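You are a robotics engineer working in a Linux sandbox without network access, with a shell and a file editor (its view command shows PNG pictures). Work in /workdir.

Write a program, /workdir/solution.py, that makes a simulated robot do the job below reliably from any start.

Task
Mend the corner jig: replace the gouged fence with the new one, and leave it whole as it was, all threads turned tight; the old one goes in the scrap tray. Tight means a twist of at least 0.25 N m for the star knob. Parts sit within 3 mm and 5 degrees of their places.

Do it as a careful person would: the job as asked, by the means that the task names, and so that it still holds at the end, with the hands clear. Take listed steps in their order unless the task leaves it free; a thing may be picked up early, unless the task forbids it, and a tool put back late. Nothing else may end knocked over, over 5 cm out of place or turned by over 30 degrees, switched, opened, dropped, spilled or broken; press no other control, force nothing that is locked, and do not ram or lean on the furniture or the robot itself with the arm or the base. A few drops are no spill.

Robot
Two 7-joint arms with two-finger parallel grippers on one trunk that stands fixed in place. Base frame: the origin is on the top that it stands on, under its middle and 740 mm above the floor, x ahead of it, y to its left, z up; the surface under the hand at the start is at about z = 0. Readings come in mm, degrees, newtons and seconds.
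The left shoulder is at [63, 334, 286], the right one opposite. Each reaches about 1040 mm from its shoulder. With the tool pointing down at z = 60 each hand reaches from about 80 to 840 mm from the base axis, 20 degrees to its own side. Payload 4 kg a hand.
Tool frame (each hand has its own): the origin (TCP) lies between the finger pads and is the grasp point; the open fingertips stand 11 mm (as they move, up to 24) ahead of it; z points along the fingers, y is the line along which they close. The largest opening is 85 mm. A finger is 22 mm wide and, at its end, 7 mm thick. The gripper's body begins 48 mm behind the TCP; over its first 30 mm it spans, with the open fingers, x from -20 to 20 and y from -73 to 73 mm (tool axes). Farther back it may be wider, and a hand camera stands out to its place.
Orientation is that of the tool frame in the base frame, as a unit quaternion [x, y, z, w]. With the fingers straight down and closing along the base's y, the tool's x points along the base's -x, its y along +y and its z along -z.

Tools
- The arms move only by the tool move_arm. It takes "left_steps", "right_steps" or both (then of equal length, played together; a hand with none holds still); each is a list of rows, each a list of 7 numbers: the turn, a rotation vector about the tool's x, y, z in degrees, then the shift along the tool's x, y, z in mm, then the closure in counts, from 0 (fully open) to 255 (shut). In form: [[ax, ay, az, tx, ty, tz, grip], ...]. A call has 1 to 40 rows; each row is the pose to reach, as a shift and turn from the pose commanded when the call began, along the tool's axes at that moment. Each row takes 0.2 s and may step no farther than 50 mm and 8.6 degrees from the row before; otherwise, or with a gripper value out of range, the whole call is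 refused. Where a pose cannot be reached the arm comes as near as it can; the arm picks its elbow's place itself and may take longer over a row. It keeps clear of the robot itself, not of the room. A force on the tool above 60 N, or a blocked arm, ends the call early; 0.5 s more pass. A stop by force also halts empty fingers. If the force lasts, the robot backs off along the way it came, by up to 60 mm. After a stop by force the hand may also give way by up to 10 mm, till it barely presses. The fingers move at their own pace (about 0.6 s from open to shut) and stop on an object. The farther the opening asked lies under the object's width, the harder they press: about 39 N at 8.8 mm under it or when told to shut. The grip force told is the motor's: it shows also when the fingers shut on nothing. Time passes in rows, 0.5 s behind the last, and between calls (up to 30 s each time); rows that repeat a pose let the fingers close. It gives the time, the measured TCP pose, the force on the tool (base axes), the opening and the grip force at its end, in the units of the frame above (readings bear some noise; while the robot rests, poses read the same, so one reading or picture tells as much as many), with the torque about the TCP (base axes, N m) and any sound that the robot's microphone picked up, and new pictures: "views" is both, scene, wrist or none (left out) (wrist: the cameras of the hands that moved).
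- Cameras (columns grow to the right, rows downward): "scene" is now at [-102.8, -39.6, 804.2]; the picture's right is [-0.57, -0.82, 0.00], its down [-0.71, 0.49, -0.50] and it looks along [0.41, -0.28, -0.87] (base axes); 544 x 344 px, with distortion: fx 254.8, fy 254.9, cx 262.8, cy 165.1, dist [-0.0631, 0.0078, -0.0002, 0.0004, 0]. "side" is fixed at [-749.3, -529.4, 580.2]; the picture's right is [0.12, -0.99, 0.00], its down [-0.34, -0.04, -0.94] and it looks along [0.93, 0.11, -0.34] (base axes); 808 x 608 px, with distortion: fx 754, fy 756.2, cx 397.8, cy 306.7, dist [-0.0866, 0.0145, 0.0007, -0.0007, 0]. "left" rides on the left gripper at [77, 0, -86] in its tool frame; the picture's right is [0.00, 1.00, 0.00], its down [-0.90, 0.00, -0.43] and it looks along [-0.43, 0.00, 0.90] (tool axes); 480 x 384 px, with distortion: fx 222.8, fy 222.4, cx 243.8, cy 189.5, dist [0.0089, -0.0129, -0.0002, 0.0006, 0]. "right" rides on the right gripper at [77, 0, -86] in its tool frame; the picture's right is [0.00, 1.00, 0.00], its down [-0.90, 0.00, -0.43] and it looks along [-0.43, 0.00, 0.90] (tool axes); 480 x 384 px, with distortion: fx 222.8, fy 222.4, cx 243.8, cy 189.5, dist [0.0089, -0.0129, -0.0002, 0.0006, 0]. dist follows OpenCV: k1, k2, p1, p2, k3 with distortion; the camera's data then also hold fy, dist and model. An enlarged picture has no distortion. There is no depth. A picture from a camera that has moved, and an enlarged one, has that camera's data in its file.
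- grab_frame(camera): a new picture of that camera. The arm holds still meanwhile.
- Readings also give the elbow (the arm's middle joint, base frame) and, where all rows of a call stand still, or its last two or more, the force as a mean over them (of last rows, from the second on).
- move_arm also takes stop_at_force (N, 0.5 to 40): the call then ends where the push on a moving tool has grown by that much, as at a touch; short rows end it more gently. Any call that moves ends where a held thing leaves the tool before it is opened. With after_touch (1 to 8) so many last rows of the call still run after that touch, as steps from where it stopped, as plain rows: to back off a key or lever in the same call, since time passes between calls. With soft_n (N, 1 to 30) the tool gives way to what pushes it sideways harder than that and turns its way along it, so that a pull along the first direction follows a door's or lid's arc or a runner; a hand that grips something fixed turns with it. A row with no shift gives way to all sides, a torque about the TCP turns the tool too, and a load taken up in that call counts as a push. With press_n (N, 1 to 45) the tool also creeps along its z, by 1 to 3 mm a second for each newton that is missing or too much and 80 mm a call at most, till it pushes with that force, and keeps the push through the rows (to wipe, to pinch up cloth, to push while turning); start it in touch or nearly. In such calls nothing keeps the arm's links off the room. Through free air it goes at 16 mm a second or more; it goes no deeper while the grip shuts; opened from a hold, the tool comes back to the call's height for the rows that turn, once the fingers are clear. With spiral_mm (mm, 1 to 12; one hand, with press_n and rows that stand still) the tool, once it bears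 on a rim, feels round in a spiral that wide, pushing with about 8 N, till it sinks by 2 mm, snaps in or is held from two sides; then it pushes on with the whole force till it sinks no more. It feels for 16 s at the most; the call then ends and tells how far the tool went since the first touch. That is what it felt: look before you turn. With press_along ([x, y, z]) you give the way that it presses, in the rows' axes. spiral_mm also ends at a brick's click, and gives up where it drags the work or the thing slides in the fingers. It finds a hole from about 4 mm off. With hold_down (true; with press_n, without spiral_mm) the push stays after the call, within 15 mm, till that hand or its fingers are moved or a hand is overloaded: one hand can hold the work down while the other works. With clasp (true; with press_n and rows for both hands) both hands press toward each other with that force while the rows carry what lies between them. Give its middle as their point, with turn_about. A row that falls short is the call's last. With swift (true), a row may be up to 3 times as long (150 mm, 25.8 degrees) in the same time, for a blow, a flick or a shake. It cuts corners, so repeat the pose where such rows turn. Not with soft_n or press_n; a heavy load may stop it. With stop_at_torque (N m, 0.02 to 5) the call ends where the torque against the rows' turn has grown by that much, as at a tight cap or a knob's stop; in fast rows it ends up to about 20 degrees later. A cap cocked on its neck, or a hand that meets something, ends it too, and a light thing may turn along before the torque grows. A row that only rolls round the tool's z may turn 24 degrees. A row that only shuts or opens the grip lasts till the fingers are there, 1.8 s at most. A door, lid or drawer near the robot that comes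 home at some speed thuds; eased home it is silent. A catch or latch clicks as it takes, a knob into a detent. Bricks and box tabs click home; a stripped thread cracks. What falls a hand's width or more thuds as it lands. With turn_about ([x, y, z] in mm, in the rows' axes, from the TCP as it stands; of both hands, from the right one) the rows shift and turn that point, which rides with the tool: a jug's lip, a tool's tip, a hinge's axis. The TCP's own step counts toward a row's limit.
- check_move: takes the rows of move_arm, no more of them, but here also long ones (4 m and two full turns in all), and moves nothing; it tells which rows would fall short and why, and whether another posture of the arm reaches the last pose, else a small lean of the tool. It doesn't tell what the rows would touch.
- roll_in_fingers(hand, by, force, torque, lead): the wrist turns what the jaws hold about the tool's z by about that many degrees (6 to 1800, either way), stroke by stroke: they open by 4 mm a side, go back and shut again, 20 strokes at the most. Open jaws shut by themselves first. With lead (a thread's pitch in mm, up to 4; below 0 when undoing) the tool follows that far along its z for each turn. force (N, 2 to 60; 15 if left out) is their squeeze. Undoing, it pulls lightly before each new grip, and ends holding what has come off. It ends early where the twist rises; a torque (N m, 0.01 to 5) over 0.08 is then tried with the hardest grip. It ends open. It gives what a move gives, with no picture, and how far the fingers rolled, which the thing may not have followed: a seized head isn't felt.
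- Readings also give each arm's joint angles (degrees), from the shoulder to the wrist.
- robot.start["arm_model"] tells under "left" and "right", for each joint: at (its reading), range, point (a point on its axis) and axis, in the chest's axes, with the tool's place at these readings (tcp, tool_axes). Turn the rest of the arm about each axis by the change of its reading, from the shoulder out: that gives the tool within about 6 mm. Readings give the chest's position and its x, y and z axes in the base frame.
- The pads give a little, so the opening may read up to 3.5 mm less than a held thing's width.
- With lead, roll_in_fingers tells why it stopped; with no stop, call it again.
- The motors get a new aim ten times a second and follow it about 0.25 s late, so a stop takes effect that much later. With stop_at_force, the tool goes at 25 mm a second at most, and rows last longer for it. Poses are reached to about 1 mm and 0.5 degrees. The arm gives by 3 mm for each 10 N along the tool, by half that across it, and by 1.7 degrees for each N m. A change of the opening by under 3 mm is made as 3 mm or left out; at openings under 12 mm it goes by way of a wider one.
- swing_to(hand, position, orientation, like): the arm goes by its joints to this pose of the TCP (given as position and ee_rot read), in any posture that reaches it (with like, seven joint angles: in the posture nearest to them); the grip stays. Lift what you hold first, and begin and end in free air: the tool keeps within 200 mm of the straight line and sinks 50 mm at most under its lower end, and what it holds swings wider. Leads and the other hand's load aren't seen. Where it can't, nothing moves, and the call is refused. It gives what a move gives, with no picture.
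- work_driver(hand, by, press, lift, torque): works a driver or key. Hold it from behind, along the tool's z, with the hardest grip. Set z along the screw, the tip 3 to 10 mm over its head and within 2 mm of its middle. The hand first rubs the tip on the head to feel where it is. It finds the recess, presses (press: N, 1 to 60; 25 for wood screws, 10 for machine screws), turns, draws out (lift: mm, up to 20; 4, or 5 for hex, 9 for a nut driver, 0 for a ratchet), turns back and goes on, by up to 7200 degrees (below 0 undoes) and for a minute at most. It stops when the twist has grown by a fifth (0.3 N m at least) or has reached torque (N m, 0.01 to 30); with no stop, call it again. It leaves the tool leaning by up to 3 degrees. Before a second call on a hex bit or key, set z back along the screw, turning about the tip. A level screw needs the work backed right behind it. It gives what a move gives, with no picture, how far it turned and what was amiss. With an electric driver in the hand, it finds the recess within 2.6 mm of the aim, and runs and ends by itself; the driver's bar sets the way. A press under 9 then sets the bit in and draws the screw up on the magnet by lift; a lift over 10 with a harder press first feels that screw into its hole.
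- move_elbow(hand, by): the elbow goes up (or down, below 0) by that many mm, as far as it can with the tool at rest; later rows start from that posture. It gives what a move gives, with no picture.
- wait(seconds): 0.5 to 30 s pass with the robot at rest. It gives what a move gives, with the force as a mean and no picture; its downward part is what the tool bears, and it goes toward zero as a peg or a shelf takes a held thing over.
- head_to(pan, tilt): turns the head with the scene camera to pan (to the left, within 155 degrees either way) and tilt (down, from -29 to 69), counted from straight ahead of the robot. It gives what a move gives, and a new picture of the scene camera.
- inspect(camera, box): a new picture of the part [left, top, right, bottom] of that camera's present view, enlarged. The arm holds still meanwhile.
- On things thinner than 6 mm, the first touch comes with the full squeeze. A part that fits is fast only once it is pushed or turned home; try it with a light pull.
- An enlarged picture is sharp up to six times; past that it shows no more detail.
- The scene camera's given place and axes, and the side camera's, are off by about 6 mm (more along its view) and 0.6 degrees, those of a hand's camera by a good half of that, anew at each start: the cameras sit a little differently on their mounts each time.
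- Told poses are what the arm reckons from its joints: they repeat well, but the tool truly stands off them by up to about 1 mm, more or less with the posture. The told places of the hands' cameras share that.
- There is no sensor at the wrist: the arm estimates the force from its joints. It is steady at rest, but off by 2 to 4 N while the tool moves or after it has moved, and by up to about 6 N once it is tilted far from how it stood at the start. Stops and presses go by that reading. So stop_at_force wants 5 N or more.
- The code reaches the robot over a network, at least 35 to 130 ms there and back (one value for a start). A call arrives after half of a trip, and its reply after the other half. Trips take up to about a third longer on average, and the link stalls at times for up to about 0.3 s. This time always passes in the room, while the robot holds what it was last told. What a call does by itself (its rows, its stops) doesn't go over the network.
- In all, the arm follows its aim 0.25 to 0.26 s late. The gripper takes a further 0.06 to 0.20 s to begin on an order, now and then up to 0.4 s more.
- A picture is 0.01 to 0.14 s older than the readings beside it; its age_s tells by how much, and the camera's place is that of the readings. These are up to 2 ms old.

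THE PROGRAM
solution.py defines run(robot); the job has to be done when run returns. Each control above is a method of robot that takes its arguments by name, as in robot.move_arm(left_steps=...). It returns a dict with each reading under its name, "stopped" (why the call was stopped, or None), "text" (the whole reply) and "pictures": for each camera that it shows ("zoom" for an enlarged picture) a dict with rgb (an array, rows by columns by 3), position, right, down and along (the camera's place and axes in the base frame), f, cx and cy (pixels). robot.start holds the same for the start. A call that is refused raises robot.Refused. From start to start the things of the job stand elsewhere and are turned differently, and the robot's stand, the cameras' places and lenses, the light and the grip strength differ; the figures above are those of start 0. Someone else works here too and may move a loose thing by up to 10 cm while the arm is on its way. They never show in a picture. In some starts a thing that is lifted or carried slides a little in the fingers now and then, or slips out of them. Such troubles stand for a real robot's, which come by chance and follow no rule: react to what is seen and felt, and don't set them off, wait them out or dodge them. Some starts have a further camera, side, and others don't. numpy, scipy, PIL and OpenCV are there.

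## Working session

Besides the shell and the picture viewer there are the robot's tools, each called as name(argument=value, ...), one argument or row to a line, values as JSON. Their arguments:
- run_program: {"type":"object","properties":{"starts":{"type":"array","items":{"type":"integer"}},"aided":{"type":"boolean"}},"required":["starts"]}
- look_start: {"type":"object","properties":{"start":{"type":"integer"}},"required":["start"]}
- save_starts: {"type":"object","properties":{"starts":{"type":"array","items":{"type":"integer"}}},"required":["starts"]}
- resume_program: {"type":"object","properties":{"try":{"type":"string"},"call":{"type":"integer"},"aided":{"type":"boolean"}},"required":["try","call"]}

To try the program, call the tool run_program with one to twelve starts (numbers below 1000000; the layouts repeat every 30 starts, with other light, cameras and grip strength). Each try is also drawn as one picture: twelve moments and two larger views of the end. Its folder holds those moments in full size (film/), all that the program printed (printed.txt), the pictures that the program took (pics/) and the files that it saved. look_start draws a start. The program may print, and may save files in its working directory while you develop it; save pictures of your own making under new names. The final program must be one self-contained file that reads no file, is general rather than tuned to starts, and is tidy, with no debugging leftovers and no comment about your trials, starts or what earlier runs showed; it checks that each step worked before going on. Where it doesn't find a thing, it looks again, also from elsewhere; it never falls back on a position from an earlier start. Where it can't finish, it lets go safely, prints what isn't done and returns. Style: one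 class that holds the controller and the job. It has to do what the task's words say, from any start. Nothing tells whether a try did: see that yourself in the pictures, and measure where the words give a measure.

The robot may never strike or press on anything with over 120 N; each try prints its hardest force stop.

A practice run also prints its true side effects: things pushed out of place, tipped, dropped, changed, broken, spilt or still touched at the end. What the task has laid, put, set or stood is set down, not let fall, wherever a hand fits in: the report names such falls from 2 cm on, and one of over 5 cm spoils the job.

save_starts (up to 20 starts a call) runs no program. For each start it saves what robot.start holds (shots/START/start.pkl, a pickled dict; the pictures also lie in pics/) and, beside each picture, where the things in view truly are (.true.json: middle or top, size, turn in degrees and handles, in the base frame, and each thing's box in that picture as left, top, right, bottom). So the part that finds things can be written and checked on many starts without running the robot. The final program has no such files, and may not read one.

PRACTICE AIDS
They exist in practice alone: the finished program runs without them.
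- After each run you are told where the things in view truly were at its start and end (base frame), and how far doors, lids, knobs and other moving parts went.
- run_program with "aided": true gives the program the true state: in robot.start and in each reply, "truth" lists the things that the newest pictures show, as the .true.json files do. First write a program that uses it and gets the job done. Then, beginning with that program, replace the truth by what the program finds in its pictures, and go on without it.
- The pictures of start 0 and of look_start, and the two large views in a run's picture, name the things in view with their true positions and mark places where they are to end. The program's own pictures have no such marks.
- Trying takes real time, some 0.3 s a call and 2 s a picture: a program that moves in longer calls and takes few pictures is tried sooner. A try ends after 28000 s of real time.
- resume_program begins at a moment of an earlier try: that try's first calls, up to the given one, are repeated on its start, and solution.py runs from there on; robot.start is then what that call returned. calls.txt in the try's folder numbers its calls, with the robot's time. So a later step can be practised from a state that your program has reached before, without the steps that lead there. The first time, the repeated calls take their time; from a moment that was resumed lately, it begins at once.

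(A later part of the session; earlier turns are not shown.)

```bash
cd /workdir && cat src/c_vision.py src/e_track.py
```

```text
    # ---------------------------------------------------------------- pictures

    def capture(self):
        """A wrist picture with its camera, its colour ratios and the pixels that the hand leaves clear."""
        picture = self.robot.grab_frame(camera='right')['pictures']['right']
        told = camera_pose(picture)
        rgb = np.asarray(picture['rgb'], np.float32)
        soft = cv2.GaussianBlur(rgb, (0, 0), 0.8)
        logs = np.log(soft + 4) - np.log(1 - (soft / 260) ** 6) / 6  # the second term undoes the highlights' roll-off
        view = dict(told=told, eye=told @ self.mount_fix, rgb=rgb, light=logs[..., 1],
                    chroma=logs[..., :2] - logs[..., 1:], dist=picture['dist'],
                    focal=np.array([picture['f'], picture['fy']]),
                    centre=np.array([picture['cx'], picture['cy']]) - 0.5, clear=1)
        return self.covered(view, self.tool(), hand_blocks(self.width(), 10)[:9])

    def covered(self, view, frame, shapes):
        """The view without the pixels behind these point sets, which are given in this frame."""
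        clear = np.ones(view['light'].shape, np.uint8)
        for points in shapes:
            pixels = self.project(view, apply(frame, points))
            pixels = pixels[pixels[:, 0] > -1e4]
            if len(pixels) > 2:
                cv2.fillConvexPoly(clear, cv2.convexHull(pixels.astype(np.int32)), 0)
        return dict(view, clear=view['clear'] * cv2.erode(clear, np.ones((7, 7)), borderValue=0).astype(np.float32))

    def tool_in(self, view):
        """The tool's pose as the picture has it."""
        return view['eye'] @ inv(self.camera_mount @ self.mount_fix)

    @staticmethod
    def project(view, points, eye=None):
        """Pixels of base-frame points; far outside the picture for points outside the lens's field."""
        local = apply(inv(view['eye'] if eye is None else eye), points)
        depth = np.maximum(local[..., 2], 1e-3)
        x, y = local[..., 0] / depth, local[..., 1] / depth
        k1, k2, p1, p2, _ = view['dist']
        r2 = x * x + y * y
        gain = 1 + r2 * (k1 + k2 * r2)
        bent = np.stack([x * gain + 2 * p1 * x * y + p2 * (r2 + 2 * x * x),
                         y * gain + 2 * p2 * x * y + p1 * (r2 + 2 * y * y)], -1)
        return np.where((r2 < 3.5)[..., None], bent * view['focal'] + view['centre'], -2e4)

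    @staticmethod
    def sample(image, pixels):
        pixels = pixels.astype(np.float32)
        return cv2.remap(image.astype(np.float32), pixels[..., 0], pixels[..., 1], cv2.INTER_LINEAR)

    def tint(self, view, name):
        """How well each pixel has the named colour, from 0 to 1, judged against the bench."""
        red, yellow = np.moveaxis(view['chroma'] - self.bench_tone, -1, 0)
        light = view['light'] - np.percentile(view['light'][view['clear'] > 0], 65)
        if name == 'red':
            return ramp(red, 0.55, 0.95)
        if name == 'yellow':
            return ramp(yellow, 0.55, 0.8) * ramp(red, 0.8, 0.6)
        if name == 'wood':
            return ramp(yellow, 0.09, 0.18) * ramp(yellow, 0.6, 0.44) * ramp(red, 0.75, 0.55) * ramp(light, -1.3, -0.9)
        if name == 'black':
            return ramp(light, -0.35, -0.75) * ramp(red, 0.5, 0.3)
        if name == 'paper':
            return ramp(red, 0.015, 0.04) * ramp(yellow, -0.05, -0.01) * ramp(yellow, 0.9, 0.7)
        return ramp(abs(red), 0.05, 0.025) * ramp(abs(yellow), 0.14, 0.08) * ramp(light, -1.0, -0.7)

    def learn_bench_tone(self, views):
        """The bench is the commonest colour; taking it as the reference removes the camera's cast."""
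        tones = np.concatenate([cv2.blur(view['chroma'], (7, 7))[view['clear'] > 0] for view in views])
        counts, reds, yellows = np.histogram2d(*tones.T, bins=100, range=[(-0.5, 0.5)] * 2)
        i, j = np.unravel_index(ndimage.gaussian_filter(counts, 1.5).argmax(), counts.shape)
        self.bench_tone = np.array([reds[i], yellows[j]]) + 0.005

    def tint_map(self, views, name, z):
        """The colour on a level plane, seen from above: 1 there, -1 not there, 0 not seen."""
        points = np.dstack([self.map_xy, np.full(self.map_xy.shape[:2], z)])
        total, weight = 0, 0
        for view in views:
            pixels = self.project(view, points)
            seen = self.sample(view['clear'], pixels)
            if self.leaflet is not None:
                seen *= ~self.behind_leaflet(view['eye'][:3, 3], points)
            total += seen * (2 * self.sample(self.tint(view, name), pixels) - 1)
            weight += seen
        return (total / np.maximum(weight, 1)).astype(np.float32)

    def behind_leaflet(self, eye, points):
        enter, leave = np.zeros(points.shape[:-1]), np.ones(points.shape[:-1])
        for plane in solid(apply(self.leaflet, LEAFLET)):
            rate = (points - eye) @ plane[:3] + 1e-9
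            crossing = (5 - plane[3] - eye @ plane[:3]) / rate
            enter = np.where(rate < 0, np.maximum(enter, crossing), enter)
            leave = np.where(rate > 0, np.minimum(leave, crossing), leave)
        return enter < leave

    # ---------------------------------------------------------------- finding things

    @staticmethod
    def outside(boxes, frame, xy):
        """How far points on the bench lie outside a footprint; below zero inside it."""
        u, v = np.moveaxis((xy - frame[:2, 3]) @ frame[:2, :2], -1, 0)
        return np.min([np.max([u0 - u, u - u1, v0 - v, v - v1], 0) for u0, v0, u1, v1 in boxes], 0)

    def stencil(self, boxes, yaw):
        half = int(np.hypot(*np.abs(boxes).reshape(-1, 2).max(0)) / 3) + 8
        offsets = np.arange(-half, half + 1) * 3.0
        return self.outside(boxes, pose(yaw=yaw), np.stack(np.meshgrid(offsets, offsets), -1))

    def match_footprint(self, evidence, boxes, yaws, ignore=()):
        """For each turn, the score (1 at best) and place of a footprint on a tint map; the best first."""
        matches = []
        for yaw in yaws:
            inside = self.stencil(boxes, yaw) < -1
            ring = abs(self.stencil([*boxes, *ignore], yaw) - 8) < 6
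            if ignore:
                ring &= self.stencil(boxes, yaw) < 14
            kernel = (0.6 * inside / inside.sum() - 0.4 * ring / ring.sum()).astype(np.float32)
            _, score, _, (i, j) = cv2.minMaxLoc(cv2.filter2D(evidence, -1, kernel, borderType=cv2.BORDER_CONSTANT))
            matches.append((score, pose(*self.map_xy[j, i], 0, yaw)))
        return sorted(matches, key=lambda match: -match[0])

    def find_leaflet(self, views):
        """The standing leaflet, by the outline of its sloping face, or None."""
        matches = self.match_footprint(self.tint_map(views, 'paper', 0), [(-210, -96, 210, -56)],
                                       range(-180, 180, 4), ignore=[(-210, -56, 210, -30)])
        slope = LEAFLET[1] - LEAFLET[0]
        up = slope / norm(slope)
        bottom = np.linspace((-200, -96, 0), (200, -96, 0), 40)
        side = np.linspace(10, norm(slope) - 10, 20)[:, None] * up
        border = np.r_[bottom, LEAFLET[0] + side, LEAFLET[3] + side]
        inward = np.repeat([up, (1, 0, 0), (-1, 0, 0)], [40, 20, 20], 0)
        pairs = np.stack([border + 7 * inward, border - 7 * inward])
        papers = [cv2.GaussianBlur(self.tint(view, 'paper'), (0, 0), 2) for view in views]

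        def contrast(frame):
            total = 0
            for view, paper in zip(views, papers):
                pixels = self.project(view, apply(frame, pairs))
                paper_in, paper_out = self.sample(paper, pixels)
                total += (paper_in - paper_out) @ self.sample(view['clear'], pixels).min(0)
            return total

        best = max((guess @ pose(u) for _, guess in matches[:12] for u in range(-120, 121, 6)), key=contrast)
        for size in np.geomspace(16, 2, 20):
            tries = self.chance.normal(size=(25, 3)) * (size, size / 2, size / 6)
            best = max([best] + [best @ pose(u, v, 0, yaw) for u, v, yaw in tries], key=contrast)
        return best if contrast(best) > 40 else None

    def edge_marks(self, view, part, frame, reach):
        """Where the picture shows the part's rim: model points, found pixels and directions across."""
        points, normals = rim_points(part)
        if part is KNOB:  # its sides look like its top, so its outline is taken: the upper or the lower rim
            sight = apply(inv(frame), view['eye'][:3, 3]) - points
            points[((sight * normals).sum(1) > 0) == (sight[:, 2] > 0), 2] = STAR_UNDERSIDE
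        world, outward = apply(frame, points), normals @ frame[:3, :3].T
        pixels = self.project(view, world)
        along = self.project(view, world + np.cross(frame[:3, 2], outward)) - pixels
        across = along[:, ::-1] * (1, -1) / (norm(along, axis=1, keepdims=True) + 1e-9)
        scale = ((self.project(view, world + outward) - pixels) * across).sum(1)
        across *= np.sign(scale)[:, None]
        wall = ((self.project(view, world - part['height'] * frame[:3, 2]) - pixels) * across).sum(1)
        limit = np.clip(reach * abs(scale), 2, 30)
        steps = np.arange(-limit.max() - 4, limit.max() + 4.1, 0.5)
        lines = pixels[:, None] + steps[:, None] * across[:, None]
        slope = norm(ndimage.gaussian_filter1d(self.sample(view['rgb'], lines), 2, axis=1, order=1), axis=2)
        colour = self.sample(self.tint(view, part['tint']), lines)
        drop = np.roll(colour, 5, 1) - np.roll(colour, -5, 1)
        if part is KNOB:  # it is glossy, and may look lighter than what lies behind it
            drop, wall = np.maximum(drop, 0.31), 0 * wall
        peak = (slope >= np.roll(slope, 1, 1)) & (slope >= np.roll(slope, -1, 1))
        usable = peak & (drop > 0.3) & (abs(steps) <= limit[:, None]) & (self.sample(view['clear'], lines) > 0.99)
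        score = np.where(usable, slope * drop, 0)
        best = score.argmax(1).clip(1, len(steps) - 2)
        row = np.arange(len(points))
        before, middle, after = (slope[row, best + k] for k in (-1, 0, 1))
        offset = steps[best] + 0.25 * (before - after) / np.minimum(before - 2 * middle + after, -1e-6)
        shown = (wall < 0.5) & (self.sample(view['clear'], pixels[None])[0] > 0.99)
        found = shown & (score[row, best] > 0.5)
        return points[found], (pixels + offset[:, None] * across)[found], across[found], shown.sum()

    def fit_outline(self, views, part, guess, spread, reach=10, axes=np.eye(3)):
        """Refine a part's pose on edges within reach, by six spreads (shifts, turns) in these of its axes.

        Gives the pose and the share of the rim in view that lies on an edge of the picture.
        """
        pivot = pose(*rim_points(part)[0].mean(0))
        pivot[:3, :3] = axes
        change = np.zeros(6)

        def moved(change):
            return guess @ pivot @ motion(change[:3], change[3:]) @ inv(pivot)

        def misses(change):
            frame = moved(change)
            return np.concatenate([((self.project(view, apply(frame, points)) - pixels) * across).sum(1)
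                                   for view, (points, pixels, across, _) in zip(views, marks)])

        for reach in np.geomspace(reach, 1.5, int(reach / 4) + 2):
            marks = [self.edge_marks(view, part, moved(change), reach) for view in views]
            weights = np.ones(sum(len(mark[0]) for mark in marks))
            for _ in range(4):
                change = least_squares(lambda c: np.r_[weights * misses(c), c / spread], change, method='lm').x
                weights = 1 / np.hypot(1, misses(change) / (0.3 * reach))
        shown = sum(mark[3] for mark in marks)
        return moved(change), (abs(misses(change)) < 1.2).sum() / max(shown, 20)

    def grid_marks(self, view, guess):
        """The plate's holes in a picture, as plate points and pixels; the guess settles which is which."""
        offsets = np.arange(-210, 210, 0.7)
        uv = np.stack(np.meshgrid(offsets, offsets), -1)
        pixels = self.project(view, apply(guess, np.dstack([uv, np.full(uv.shape[:2], PLATE_TOP)])))
        grey = cv2.GaussianBlur(self.sample(view['rgb'][..., 1], pixels), (0, 0), 1)
        clear = self.sample(view['clear'], pixels)
        dip = 1 - cv2.GaussianBlur(grey, (0, 0), 1.5) / (cv2.GaussianBlur(grey, (0, 0), 6) + 1)
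        x, y = np.meshgrid(np.arange(-9, 10), np.arange(-9, 10))
        radius = np.hypot(x, y)
        ring, disc = abs(radius - 8.3) < 0.7, radius < 7.5
        dots = []
        for j, i in np.argwhere((dip > 0.12) & (dip == cv2.dilate(dip, np.ones((11, 11))))):
            window = np.s_[j - 9:j + 10, i - 9:i + 10]
            patch = grey[window]
            if patch.shape != radius.shape or clear[window].min() < 0.99:
                continue
            ground = np.median(patch[ring])
            if patch[ring].min() > 0.72 * ground > patch[9, 9] * 1.1:
                ink = disc * np.maximum(0.8 * ground + 0.2 * patch[9, 9] - patch, 0)
                dots.append(uv[j, i] + 0.7 * np.array([(ink * x).sum(), (ink * y).sum()]) / ink.sum())
        dots = np.reshape(dots, (-1, 2))
        links = (dots[:, None] - dots).reshape(-1, 2) @ (1, 1j)
        links = links[abs(abs(links) - 25) < 2.5]
        if len(links) < 8:
            return GRID[:0], dots[:0]
        square = dots @ pose(yaw=np.degrees(np.angle((links ** 4).sum())) / 4)[:2, :2]
        phase = np.angle(np.exp(2j * np.pi / 25 * (square - GRID[0, :2])).sum(0)) * 25 / (2 * np.pi)
        shifts = phase + 25 * lattice((-5, -5, 0), (5, 5, 0), 1)[:, :2]
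        matches = norm(square[:, None] - shifts[:, None, None] - GRID[:, :2], axis=3) < 4
        distance = norm(shifts, axis=1)
        dot, hole = np.nonzero(matches[np.argmax(matches.sum((1, 2)) + 2.5 * (distance < 8) - distance / 500)])
        return GRID[hole], self.project(view, apply(guess, np.c_[dots[dot], np.full(len(dot), PLATE_TOP)]))

    def fit_grid(self, views, guess, calibrate=False):
        """The plate's pose by its holes, or None. Each view may carry a small pose error of the arm,
        which is taken out of it; with calibrate, the camera's seat on the hand is found as well."""
        sightings = [(view, *self.grid_marks(view, guess)) for view in views]
        sightings = [sighting for sighting in sightings if len(sighting[1]) >= 8]
        if len(sightings) < (3 if calibrate else 1):
            return None
        seat_spread = np.repeat([3.5, 0.35], 3) if calibrate else np.full(6, 1e-4)
        spread = np.r_[[100, 100, 30], seat_spread, np.tile(np.repeat([0.4, 0.06], 3), len(sightings))]

        def unpack(scaled):
            change = scaled * spread
            fix = self.mount_fix @ motion(change[3:6], change[6:9])
            eyes = [view['told'] @ fix @ motion(error[:3], error[3:])
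                    for (view, _, _), error in zip(sightings, change[9:].reshape(-1, 6))]
            return guess @ pose(change[0], change[1], 0, change[2]), fix, eyes

        def misses(scaled):
            plate, _, eyes = unpack(scaled)
            return np.concatenate([(self.project(view, apply(plate, holes), eye) - pixels).ravel()
                                   for (view, holes, pixels), eye in zip(sightings, eyes)])

        scaled = np.zeros(len(spread))
        weights = 1.0
        for _ in range(3):
            scaled = least_squares(lambda s: np.r_[weights * misses(s) / 0.2, s], scaled, method='lm').x
            weights = 1 / np.hypot(1, misses(scaled) / 0.4)
        if np.median(abs(misses(scaled))) > 0.5:
            return None
        plate, self.mount_fix, eyes = unpack(scaled)
        for (view, _, _), eye in zip(sightings, eyes):
            view['eye'] = eye
        return plate

    # ---------------------------------------------------------------- keeping track of things

    def seat(self, name):
        """Where a part belongs on the plate."""
        u, v = STUDS[name == 'near knob'] if PARTS[name] is KNOB else (0, 0)
        return self.at['plate'] @ pose(u, v, PARTS[name]['seat'])

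    def middle(self, name):
        return apply(self.at[name], rim_points(PARTS[name])[0].mean(0))

    def stud_gaps(self, part, frame):
        """From the holes of a part in this pose to the studs that stand in them."""
        holes = apply(frame, [(u, v, 0) for u, v in part['holes'] or [(0, 0)]])
        gaps = (apply(self.at['plate'], [(u, v, 0) for u, v in STUDS])[:, None] - holes).reshape(-1, 3)[:, :2]
        return gaps[norm(gaps, axis=1) < 6]

    def survey(self):
        """Find the leaflet, the jig, the tray, the new fence and the bare bench."""
        self.rise(max(0, 330 - self.tool()[2, 3]))
        views = []
        for stations in ([(-35, 430), (-5, 400), (25, 340), (55, 290)], [(40, 450), (5, 520), (-30, 550), (-65, 400)]):
            for bearing, radius in stations:
                self.travel(pose(*SHOULDER[:2], 330, bearing) @ hand_pose(radius, 0, 0, 90))
                views.append(self.capture())
            self.learn_bench_tone(views)
            self.leaflet = None
            self.leaflet = self.find_leaflet(views)
            found = [self.spot(name, views, z) for name, z in (('clamp bar', 35), ('tray', 0), ('new fence', 0))]
            if all(found) and self.leaflet is not None:
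                break
        if not all(found):
            raise RuntimeError('the jig, the tray or the new fence is not to be seen')
        under_fence = self.outside(FENCE['boxes'], self.at['new fence'], self.map_xy) < 20
        self.bench = ndimage.median_filter((self.tint_map(views, 'bench', 0) > 0) | under_fence, 5)
        self.at['plate'] = levelled(self.at['clamp bar'], 0)
        for name in ('old fence', 'far knob', 'near knob'):
            self.at[name] = self.seat(name)

    def calibrate(self):
        """Measure the plate's pose and the camera's seat on the hand together, from several sides."""
        views = []
        for u, v, z, heading in [(70, -20, 125, 95), (0, -40, 110, 180), (70, -50, 190, 260), (30, -20, 115, 325),
                                 (-30, -30, 190, 200)]:
            self.travel(self.at['plate'] @ hand_pose(u, v, z, heading))
            views.append(self.capture())
        plate = self.fit_grid(views, self.at['plate'], calibrate=True)
        if plate is None:
            self.find_plate()
            raise InterruptedError('the holes of the plate were not seen')
        self.move_plate(plate)
        for name in ('clamp bar', 'old fence', 'far knob', 'near knob'):
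            self.at[name] = self.seat(name)

    def move_plate(self, plate):
        """Note the plate's new pose; what lies on it has gone along."""
        old = self.at['plate']
        for name in self.at:
            if self.outside(PLATE['boxes'], old, self.at[name][:2, 3]) < 0 and self.at[name][2, 3] > 10:
                self.at[name] = plate @ inv(old) @ self.at[name]
        self.at['plate'] = plate

    def track_plate(self, view):
        """Follow the small shifts of the loose plate. Tells whether the picture showed it."""
        plate = self.fit_grid([view], self.at['plate'])
        if plate is None or abs(apply(plate, GRID) - apply(self.at['plate'], GRID)).max() > 8:
            return False
        self.move_plate(plate)
        return True

    def find_plate(self):
        for height, heading in ((125, 180), (125, 260), (240, 180), (240, 260), (240, 100)):
            guess = self.at['plate']
            view = self.look_at(apply(guess, (30, -30, 0)), height, yaw_of(guess) + heading, aside=40)
            plate = self.fit_grid([view], guess)
            if plate is not None:
                self.move_plate(plate)
                return
        raise RuntimeError('the plate is not to be seen')

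    def confirm(self, name, views, spread=LEVEL):
        """Refine a thing's pose if the pictures show it about where it is thought to be."""
        part = PARTS[name]
        fits = [self.fit_outline(views, part, self.at[name] @ pose(yaw=turn), spread, 6 if part is KNOB else 10)
                for turn in part['turns']]
        frame, share = max(fits, key=lambda fit: fit[1])
        self.note('confirm', name, frame, share, views)
        if share > part['sure']:
            self.at[name] = frame
        return share > part['sure']

    def guess(self, name, views, z):
        """The score and pose of the best match for a thing that lies about level at this height."""
        part = PARTS[name]
        evidence = self.tint_map(views, part['tint'], z + part['height'] - 2)
        for other, frame in self.at.items():
            if other != name and PARTS[other].get('tint') == part['tint'] and abs(frame[2, 3] - z) < 60:
                evidence[self.outside(PARTS[other]['boxes'], frame, self.map_xy) < 3] = -1
        turns = [0] if part is KNOB else range(-90, 90, 5) if part is TRAY else range(-180, 180, 5)
        score, frame = self.match_footprint(evidence, part['boxes'], turns)[0]
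        self.note('spot', name, raised(frame, z), score, views)
        return score, raised(frame, z)

    def spot(self, name, views, z):
        score, frame = self.guess(name, views, z)
        if score > 0.4:
            self.at[name] = frame
            self.confirm(name, views)
        return score > 0.4

    def spot_fallen(self, name, views):
        """Search the pictures for a thing that may lie on the bench, on something else or aslant."""
        part = PARTS[name]
        guesses = [self.guess(name, views, z) for z in (0, 4, PLATE_TOP, BAR['seat'], KNOB['seat'], STUD_TOP)]
        guesses = [frame @ pose(yaw=turn) for score, frame in guesses if score > 0.2 for turn in part['turns']]
        level, loose = (max((self.fit_outline(views, part, frame, spread, 16) for frame in guesses),
                            key=lambda fit: fit[1], default=(None, 0)) for spread in (LEVEL, LOOSE))
        frame, share = level if level[1] > loose[1] - 0.12 else loose
        if share > part['sure']:
            self.note('confirm', name, frame, share, views)
            self.at[name] = frame
        return share > part['sure']

    def lose(self, name, how):
        self.lost = name
        raise InterruptedError(f'the {name} {how}')

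    def find_again(self, name):
        """Look for a thing that has been moved or has fallen, first near its last place, then all over."""
        if not self.held:
            self.rise(max(0, 115 - self.tool()[2, 3]))
            self.set_opening(FULL_OPEN)
        for x, y in (self.middle(name)[:2], self.at['plate'][:2, 3], *LOOKOUTS):
            inward = np.degrees(np.arctan2(SHOULDER[1] - y, SHOULDER[0] - x))
            views = []
            for turn in (-50, 50, 0):
                views.append(self.look_at((x, y), 190 if turn else 260, inward + turn, aside=70))
                if len(views) > 1 and self.spot_fallen(name, views):
                    self.lost = None
                    return
        raise RuntimeError(f'the {name} is not to be seen')
```

```bash
cd /workdir && cat src/d_motion.py src/z_dev.py e11.py; cat build.sh exp.sh lg.sh
```

```text
    # ---------------------------------------------------------------- moving

    def send(self, steps, **options):
        """Play poses given relative to the tool's present aim. Gives the reason for a stop, or None."""
        closure = int(np.clip(round(255 * (1 - self.opening / FULL_OPEN)), 0, 255))
        rows = [[*turn_of(step).tolist(), *step[:3, 3].tolist(), closure] for step in steps]
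        self.state = self.robot.move_arm(right_steps=rows, **options)
        self.check_hold()
        return self.state['stopped']

    def check_hold(self):
        if self.held and self.width() < PARTS[self.held]['width'] - 7:
            self.lose(self.let_go(), 'slipped out of the fingers')

    def let_go(self):
        name, self.held = self.held, None
        self.at[name] = self.tool() @ self.in_hand
        return name

    def set_opening(self, opening):
        self.opening = opening
        self.send([np.eye(4)])

    def follow(self, frames, **options):
        for first in range(0, len(frames), 20):
            back, batch = inv(self.tool()), frames[first:first + 20]
            stopped = self.send([back @ frame for frame in batch], **options)
            miss = inv(batch[-1]) @ self.tool()
            if stopped or norm(miss[:3, 3]) > 8 or norm(turn_of(miss)) > 1.5:
                return stopped or 'out of reach'
        return None

    def straight(self, goal, **options):
        start = self.tool()
        step = inv(start) @ goal
        count = int(max(norm(step[:3, 3]) / 20, norm(turn_of(step)) / 7)) + 1
        return self.follow([start @ motion(step[:3, 3] * k / count, turn_of(step) * k / count)
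                            for k in range(1, count + 1)], **options)

    def rise(self, by, **options):
        return self.straight(raised(self.tool(), by), **options)

    def twist(self):
        joint = self.state['right_joint angles'][6]
        return joint + wrap(twist_of(self.tool()) - joint)

    def turn_hand(self, by, lift=0.0, **options):
        """Roll the hand, anticlockwise from above, and draw it back along its axis."""
        count = int(abs(by) / 16) + 1
        steps = [pose(z=-lift * k / count, yaw=-by * k / count) for k in range(1, count + 1)]
        return self.send(steps + steps[-1:], **options)

    def settle(self, goal, points, tolerance):
        """Bring points that ride with the tool onto their goal. The arm ignores tiny moves and lands a
        little differently each time, so it comes in afresh until its readings are close enough."""
        aim = self.tool()
        for count in range(20):
            miss = apply(self.tool(), points) - apply(goal, points)
            if norm(miss[:, :2], axis=1).max() < tolerance + 0.02 * count and abs(miss[:, 2]).max() < 1.5:
                return
            step = inv(aim) @ goal
            if self.send([step @ motion((0, 0, -2.5), (0, 0, 1.5)), step, step, step]):
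                break
            error = inv(goal) @ self.tool()
            aim = goal @ motion(error[:3, 3] / (count + 2), turn_of(error) / (count + 2))
        raise InterruptedError('the hand did not come to its place')

    def obstacles(self, leave_out=()):
        solids = robot_solids() + [solid(apply(self.tool('left'), lattice((-90, -115, -400), (140, 115, 50))))]
        if self.leaflet is not None:
            solids.append(solid(apply(self.leaflet, LEAFLET)) - (0, 0, 0, 6))
        for name, frame in self.at.items():
            if name not in (self.held, self.lost, *leave_out):
                solids += [solid(apply(frame, block)) for block in blocks(PARTS[name])]
                if name == 'plate':
                    solids += [solid(apply(frame, lattice((u - 5, v - 5, 0), (u + 5, v + 5, STUD_TOP))))
                               for u, v in STUDS]
        return solids

    def load_blocks(self):
        return [apply(self.in_hand, block) for block in blocks(PARTS[self.held], 10)] if self.held else []

    def hand_points(self):
        """The hand with its load, which may slide down in the fingers on the way."""
        load = [points + (0, 0, sag) for points in self.load_blocks() for sag in (0, SAG)]
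        return np.concatenate(hand_blocks(max(self.width(), self.opening), 18) + load)

    @staticmethod
    def gaps(points, solids):
        return np.array([(points @ planes[:, :3].T + planes[:, 3]).max(1).min() for planes in solids])

    def clearance(self, points, solids):
        return self.gaps(points, solids).min()

    @staticmethod
    def in_reach(tool, nearest=252, twist=150):
        return nearest < norm(wrist_of(tool)) < 705 and abs(twist_of(tool)) < twist

    def arc(self, start, goal, spacing):
        """Poses from start to goal, swinging round the pedestal and keeping the wrist off its stop."""
        offsets = [complex(*(frame[:2, 3] - SHOULDER[:2])) for frame in (start, goal)]
        swing = np.angle(offsets[1] / offsets[0])
        spin = twist_of(goal) - twist_of(start) + np.degrees(swing)
        spin += wrap(yaw_of(goal) - yaw_of(start) - spin)
        lean = turn_of(pose(yaw=-spin) @ goal @ inv(start))
        length = norm(goal[:3, 3] - start[:3, 3]) * 1.2
        count = int(max(length / spacing, np.hypot(spin, norm(lean)) / 7)) + 1
        frames = []
        for share in np.arange(1, count + 1) / count:
            frame = pose(yaw=share * spin) @ motion(turn=share * lean) @ start
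            spot = offsets[0] * (1 + share * (abs(offsets[1] / offsets[0]) - 1)) * np.exp(1j * share * swing)
            frame[:3, 3] = (SHOULDER[0] + spot.real, SHOULDER[1] + spot.imag,
                            start[2, 3] + share * (goal[2, 3] - start[2, 3]))
            frames.append(frame)
        return frames

    def route(self, goal):
        """Corner poses of a free way from here to the goal: direct, else over things, else round them."""
        start = self.tool()
        points, solids = self.hand_points(), self.obstacles() + [np.array([[0, 0, 1.0, 0]])]
        room = np.minimum(*(self.gaps(apply(end, points), solids) - 1 for end in (start, goal)))
        nearest = min(250, *(norm(wrist_of(end)) - 2 for end in (start, goal)))
        stoop = min(4, *(stoop_of(end) - 3 for end in (start, goal)))

        def free(*corners):
            frames = [frame for a, b in zip(corners, corners[1:]) for frame in self.arc(a, b, 12)]
            return all(norm(wrist_of(frame)) > nearest and stoop_of(frame) > stoop
                       and all(self.gaps(apply(frame, points), solids) > np.minimum(room, margin))
                       for frame in frames[::-4] + frames)

        def at_height(frame, z):
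            return raised(frame, z - frame[2, 3])

        def extend(ways, via):
            nearby = sorted(ways, key=lambda way: norm(way[-1][:3, 3] - via[:3, 3]) + 60 * len(way))
            way = next((way + [via] for way in nearby[:4] if free(way[-1], via)), None)
            ways += [way] if way else []
            return way

        heights = max(start[2, 3], goal[2, 3]) + np.array([0, 15, 30, 50, 75, 120, 190, 270])
        middle = self.arc(start, goal, 20)
        for margin in (10, 3):
            for corners in [[]] + [[at_height(start, z), at_height(goal, z)] for z in heights[:5]]:
                if free(start, *corners, goal):
                    return [start, *corners, goal]
            trees = [[[end]] + [[end, at_height(end, z)] for z in heights if free(end, at_height(end, z))]
                     for end in (start, goal)]
            for size in np.geomspace(15, 150, 300):
                x, y, z, turn = self.chance.normal(0, size, 4)
                via = at_height(middle[self.chance.integers(len(middle))], heights[0] + abs(z))
                via = pose(x, y) @ via @ pose(yaw=turn / 2)
                if self.in_reach(via):
                    out, back = (extend(ways, via) for ways in trees)
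                    if out and back:
                        return out + back[-2::-1]
        raise InterruptedError('there is no free way for the hand')

    def travel(self, goal):
        if abs(self.twist()) > 165:
            self.turn_hand(np.clip(self.twist(), -150, 150) - self.twist())
        corners = self.route(goal)
        frames = [frame for a, b in zip(corners, corners[1:]) for frame in self.arc(a, b, 30) + [b]]
        stopped = self.follow(frames)
        if stopped:
            self.rise(25, stop_at_force=14)
            raise InterruptedError(f'the hand did not arrive ({stopped})')

    def stow_left_arm(self):
        start = self.tool('left')
        above = start[:3, 3] + (0, 0, 40)
        way = np.r_[np.linspace(start[:3, 3], above, 3)[1:], np.linspace(above, (190, 230, 610), 24)[1:]]
        self.state = self.robot.move_arm(left_steps=[[0, 0, 0, *step, 0] for step in apply(inv(start), way).tolist()])
        if self.state['stopped']:
            raise RuntimeError('the left arm could not be moved out of the way')

    def look_at(self, spot, height, heading, aside=0):
        """A picture of a spot, as nearly as can be from this height, heading and distance beside it."""
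        points, solids = self.hand_points(), self.obstacles()
        changes = lattice((0, 0, -180), (240, 200, 165), 15)
        for lift, back, turn in changes[np.argsort(abs(changes) @ (3, 1, 0.7))]:
            frame = pose(spot[0], spot[1], height + lift, heading + turn) @ hand_pose(77 - aside - back, 0, 0, 0)
            if (aside + back < height + lift and self.in_reach(frame) and stoop_of(frame) > 7
                    and self.clearance(apply(frame, points), solids) > 12):
                self.travel(frame)
                return self.covered(self.capture(), self.tool(), self.load_blocks())
        raise InterruptedError('there is no place to look from')



# ================= development wrapper (not part of the final program)
import pickle, time, traceback
np.set_printoptions(suppress=True, linewidth=220, precision=2)
LOG = open('log.txt', 'w')
def log(*a):
    print(*a, file=LOG); LOG.flush()
def tilt_of(frame): return np.degrees(np.arccos(np.clip(frame[2, 2], -1, 1)))
def six(T): return np.r_[T[:3, 3], yaw_of(T), tilt_of(T)].round(2)
class Spy:
    def __init__(s, robot):
        s.r = robot; s.start = robot.start; s.Refused = robot.Refused; s.n = 0; s.truth = {}; s.m = None
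    def __getattr__(s, name):
        f = getattr(s.r, name)
        def call(**kw):
            if s.m is not None:
                pickle.dump({k: v for k, v in s.m.__dict__.items() if k not in ('robot', 'state', 'map_xy', 'bench', 'plan')}, open(f'state_{s.n:03d}.pkl', 'wb')) if s.mark else None
                s.mark = False
            rep = f(**kw); s.n += 1
            rows = kw.get('right_steps'); opts = {k: v for k, v in kw.items() if not k.endswith('steps') and k not in ('hand', 'camera', 'press_along')}
            if 'right_position' in rep:
                T = pose(*rep['right_position']); T[:3, :3] = Rotation.from_quat(rep['right_ee_rot']).as_matrix()
                log(f'#{s.n} t{rep["time"]:.0f}', name[:4], f'{len(rows)}x' if rows else '', np.round(rows[-1], 1) if rows else '', opts or '', '->', np.round(T[:3, 3], 1), f'h{yaw_of(T):.1f} l{180 - tilt_of(T):.1f}', 'F', rep['right_wrist_force'], 'w', rep['right_gripper_width'],
                    'J', np.int32(np.round(rep['right_joint angles']))[[0, 1, 2, 3, 6]], (rep['stopped'] or '')[:70], *[f'{k}={rep[k]}' for k in rep if not k.startswith(('right_', 'left_', 'chest', 'head', 'right joints', 'left joints')) and k not in ('time', 'stopped', 'text', 'pictures', 'truth')])
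            else:
                log(f'#{s.n}', name)
            seen = {}
            for t in rep.get('truth') or []:
                if 'centre' in t: seen.setdefault(t['name'], []).append((*t['centre'], t['yaw'], t['tilt']))
            for k, v in seen.items():
                if s.truth.get(k) != v: log('      TRUTH', k, v); s.truth[k] = v
            return rep
        return call
    mark = False
def note(self, kind, name, *a):
    if kind == 'step':
        log('=====', name); self.robot.mark = True
        if self.bench is not None: np.save('bench.npy', self.bench)
    elif kind in ('confirm', 'spot', 'grip'):
        frame, share, views = a
        c = apply(frame, np.concatenate(blocks(PARTS[name]))); c = apply(frame, (np.concatenate(blocks(PARTS[name])).min(0) + np.concatenate(blocks(PARTS[name])).max(0)) / 2)
        log('  ', kind, name, 'centre', c.round(2), six(frame)[3:], f'share {share:.2f}', six(inv(self.tool()) @ frame @ hand_pose(*PARTS[name]['grip'], 180)) if kind == 'grip' else '')
        view = views[-1]; im = cv2.resize(np.uint8(view['rgb'][..., ::-1]), None, fx=2, fy=2, interpolation=cv2.INTER_CUBIC)
        for u, v in self.project(view, apply(frame, rim_points(PARTS[name])[0])):
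            if abs(u) < 2000: cv2.circle(im, (int(2 * u + 1), int(2 * v + 1)), 1, (0, 255, 0), -1)
        cv2.imwrite(f'fit_{self.robot.n:03d}_{kind}.jpg', im)
    elif kind == 'miss': log('   miss', a[0].ravel().round(2), 'plate', six(self.at['plate']), 'creep', ((a[1]['told'] @ inv(self.camera_mount))[:3, 3] - self.tool()[:3, 3]).round(2))
    elif kind == 'knob': pass
    else: log('  ', kind, name, *a)
JigMender.note = note
_print = print
def print(*a, **k):
    _print(*a, **k)
    if 'file' not in k: _print('!!!!!', *a, file=LOG)
def run(robot):
    spy = Spy(robot); m = JigMender(spy); spy.m = m
    m.run()
    log('mount', m.mount_fix[:3, 3], turn_of(m.mount_fix))
def resume(robot, run, n, step):
    m = restored(robot, run, n); plan = m.plan(); m.plan = lambda: plan[step:]
    m.opening = 0 if m.held else m.width(); m.run()
def restored(robot, run, n):
    m = JigMender.__new__(JigMender); spy = Spy(robot); spy.m = m; m.robot = spy; m.state = robot.start
    m.__dict__.update(pickle.load(open(f'/workdir/runs/{run}/state_{n:03d}.pkl', 'rb')))
    m.bench = np.load(f'/workdir/runs/{run}/bench.npy')
    m.map_xy = np.stack(np.meshgrid(np.arange(-60, 900, 3.0), np.arange(-880, 200, 3.0)), -1)
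    return m
import os
class Dropper(JigMender):
    def travel(self, goal):
        key = (self.held, 'old fence' in self.at and self.at['old fence'][2, 3] < 10)
        far = norm(goal[:2, 3] - self.tool()[:2, 3]) > 100
        if not (self.held and PARTS[self.held] is not KNOB and far and key not in self.done):
            return JigMender.travel(self, goal)
        self.done.add(key)
        corners = self.route(goal)
        frames = [frame for a, b in zip(corners, corners[1:]) if norm(a - b) > 0.1 for frame in self.arc(a, b, 30)]
        k = int(self.dice.uniform(0.15, 0.9) * len(frames))
        self.follow(frames[:max(k - 4, 0)])
        back = inv(self.tool()); part = frames[max(k - 4, 0):k + 2]
        wide = int(255 * (1 - (PARTS[self.held]['width'] + 12) / FULL_OPEN))
        rows = [[*turn_of(back @ f).tolist(), *(back @ f)[:3, 3].tolist(), wide if i >= len(part) - 3 else 255] for i, f in enumerate(part)]
        log('DROP', self.held, k, len(frames))
        self.state = self.robot.move_arm(right_steps=rows + rows[-1:] * 2)
        self.opening = PARTS[self.held]['width'] + 12
        self.lose(self.let_go(), 'was dropped on purpose')
def run(robot):
    spy = Spy(robot); m = Dropper(spy); spy.m = m
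    m.done = set(); m.dice = np.random.default_rng(int(os.getpid()) + int(time.time()))
    m.run()
#!/bin/bash
cd /workdir
if [ "$1" = final ]; then cat src/[a-y]_*.py | grep -v 'self\.note(' > solution.py; else cat src/[a-z]_*.py > solution.py; fi
python3 -m py_compile solution.py && wc -l solution.py
#!/bin/bash
cd /workdir; cat src/[a-z]_*.py $1 > solution.py; python3 -m py_compile solution.py
#!/bin/bash
# lg.sh run from to
awk -v a=$2 -v b=$3 '/^#/{n=substr($1,2)+0} n>=a && n<=b' runs/$1/log.txt | cut -c1-${4:-250}
```

```bash
cd /workdir && for s in 2 3 10 29; do echo "== $s"; grep -n -A4 "DROP old" runs/025_start$s/log.txt | cut -c1-220; done; ls runs/025_start2 | head -30
```

```text
== 2
423:DROP old fence 8 14
424-#270 t425 move 8x [ -0.1   0.    0.2 147.7   1.5  -0.1  99. ]  -> [ 555.2 -479.7  103.2] h135.2 l0.1 F [-0.1, 0.4, -1.4] w 52.4 J [-12  40   8  88 -22] 
425-      TRUTH star knob [(314.0, -612.0, 17.0, 49.0, 90), (430.0, -462.0, 31.0, 24.0, 0)]
426-      TRUTH gouged fence [(520.0, -517.0, 34.0, -37.0, 14)]
427-!!!!! the old fence was dropped on purpose; trying again
== 3
466:DROP old fence 8 14
467-#294 t467 move 8x [  0.1  -0.1   0.  146.2   2.3  -0.9  99. ]  -> [ 552.6 -478.1  104.5] h135.3 l0.1 F [-0.7, 1.6, 0.5] w 52.4 J [ -8  40  14  89 -19] 
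468-      TRUTH star knob [(391.0, -503.0, 31.0, -105.0, 0), (437.0, -458.0, 32.0, 16.0, 12)]
469-      TRUTH gouged fence [(525.0, -512.0, 33.0, -43.0, 14)]
470-!!!!! the old fence was dropped on purpose; trying again
== 10
448:DROP old fence 3 14
449-#278 t457 move 7x [  0.    0.    0.3 112.8 -25.9  -0.2  99. ]  -> [ 470.1 -387.5  104.7] h135.7 l0.3 F [-2.3, 1.2, -1.5] w 52.6 J [ -2  29   8 110 -31] 
450-      TRUTH gouged fence [(395.0, -401.0, 56.0, -47.0, 17)]
451-!!!!! the old fence was dropped on purpose; trying again
452-#279 t458 move 1x [  0.    0.   -0.    0.1  -0.  -10.3 100. ]  -> [ 469.4 -387.4  114.8] h135.6 l0.3 F [-1.0, 0.7, -1.9] w 52.6 J [ -2  28   8 110 -31] 
== 29
456:DROP old fence 7 14
457-#290 t462 move 8x [  0.    0.    0.5 147.6  -8.   -0.1  99. ]  -> [ 542.6 -459.4  104.4] h135.1 l0.1 F [0.0, -1.2, -0.7] w 52.5 J [ -2  39  21  93 -16] 
458-      TRUTH star knob [(390.0, -502.0, 31.0, 135.0, 0), (435.0, -460.0, 32.0, 14.0, 13)]
459-      TRUTH gouged fence [(516.0, -522.0, 34.0, -55.0, 13)]
460-!!!!! the old fence was dropped on purpose; trying again
bench.npy
calls.txt
film
film.png
fit_010_confirm.jpg
fit_010_spot.jpg
fit_023_confirm.jpg
fit_026_confirm.jpg
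fit_131_grip.jpg
fit_138_confirm.jpg
fit_141_confirm.jpg
fit_238_grip.jpg
fit_245_confirm.jpg
fit_248_confirm.jpg
fit_254_grip.jpg
fit_261_confirm.jpg
fit_264_confirm.jpg
fit_276_confirm.jpg
fit_276_spot.jpg
fit_279_confirm.jpg
fit_282_confirm.jpg
fit_289_confirm.jpg
fit_289_grip.jpg
fit_295_confirm.jpg
fit_299_confirm.jpg
fit_302_confirm.jpg
fit_313_confirm.jpg
fit_313_spot.jpg
fit_316_confirm.jpg
fit_319_confirm.jpg
```

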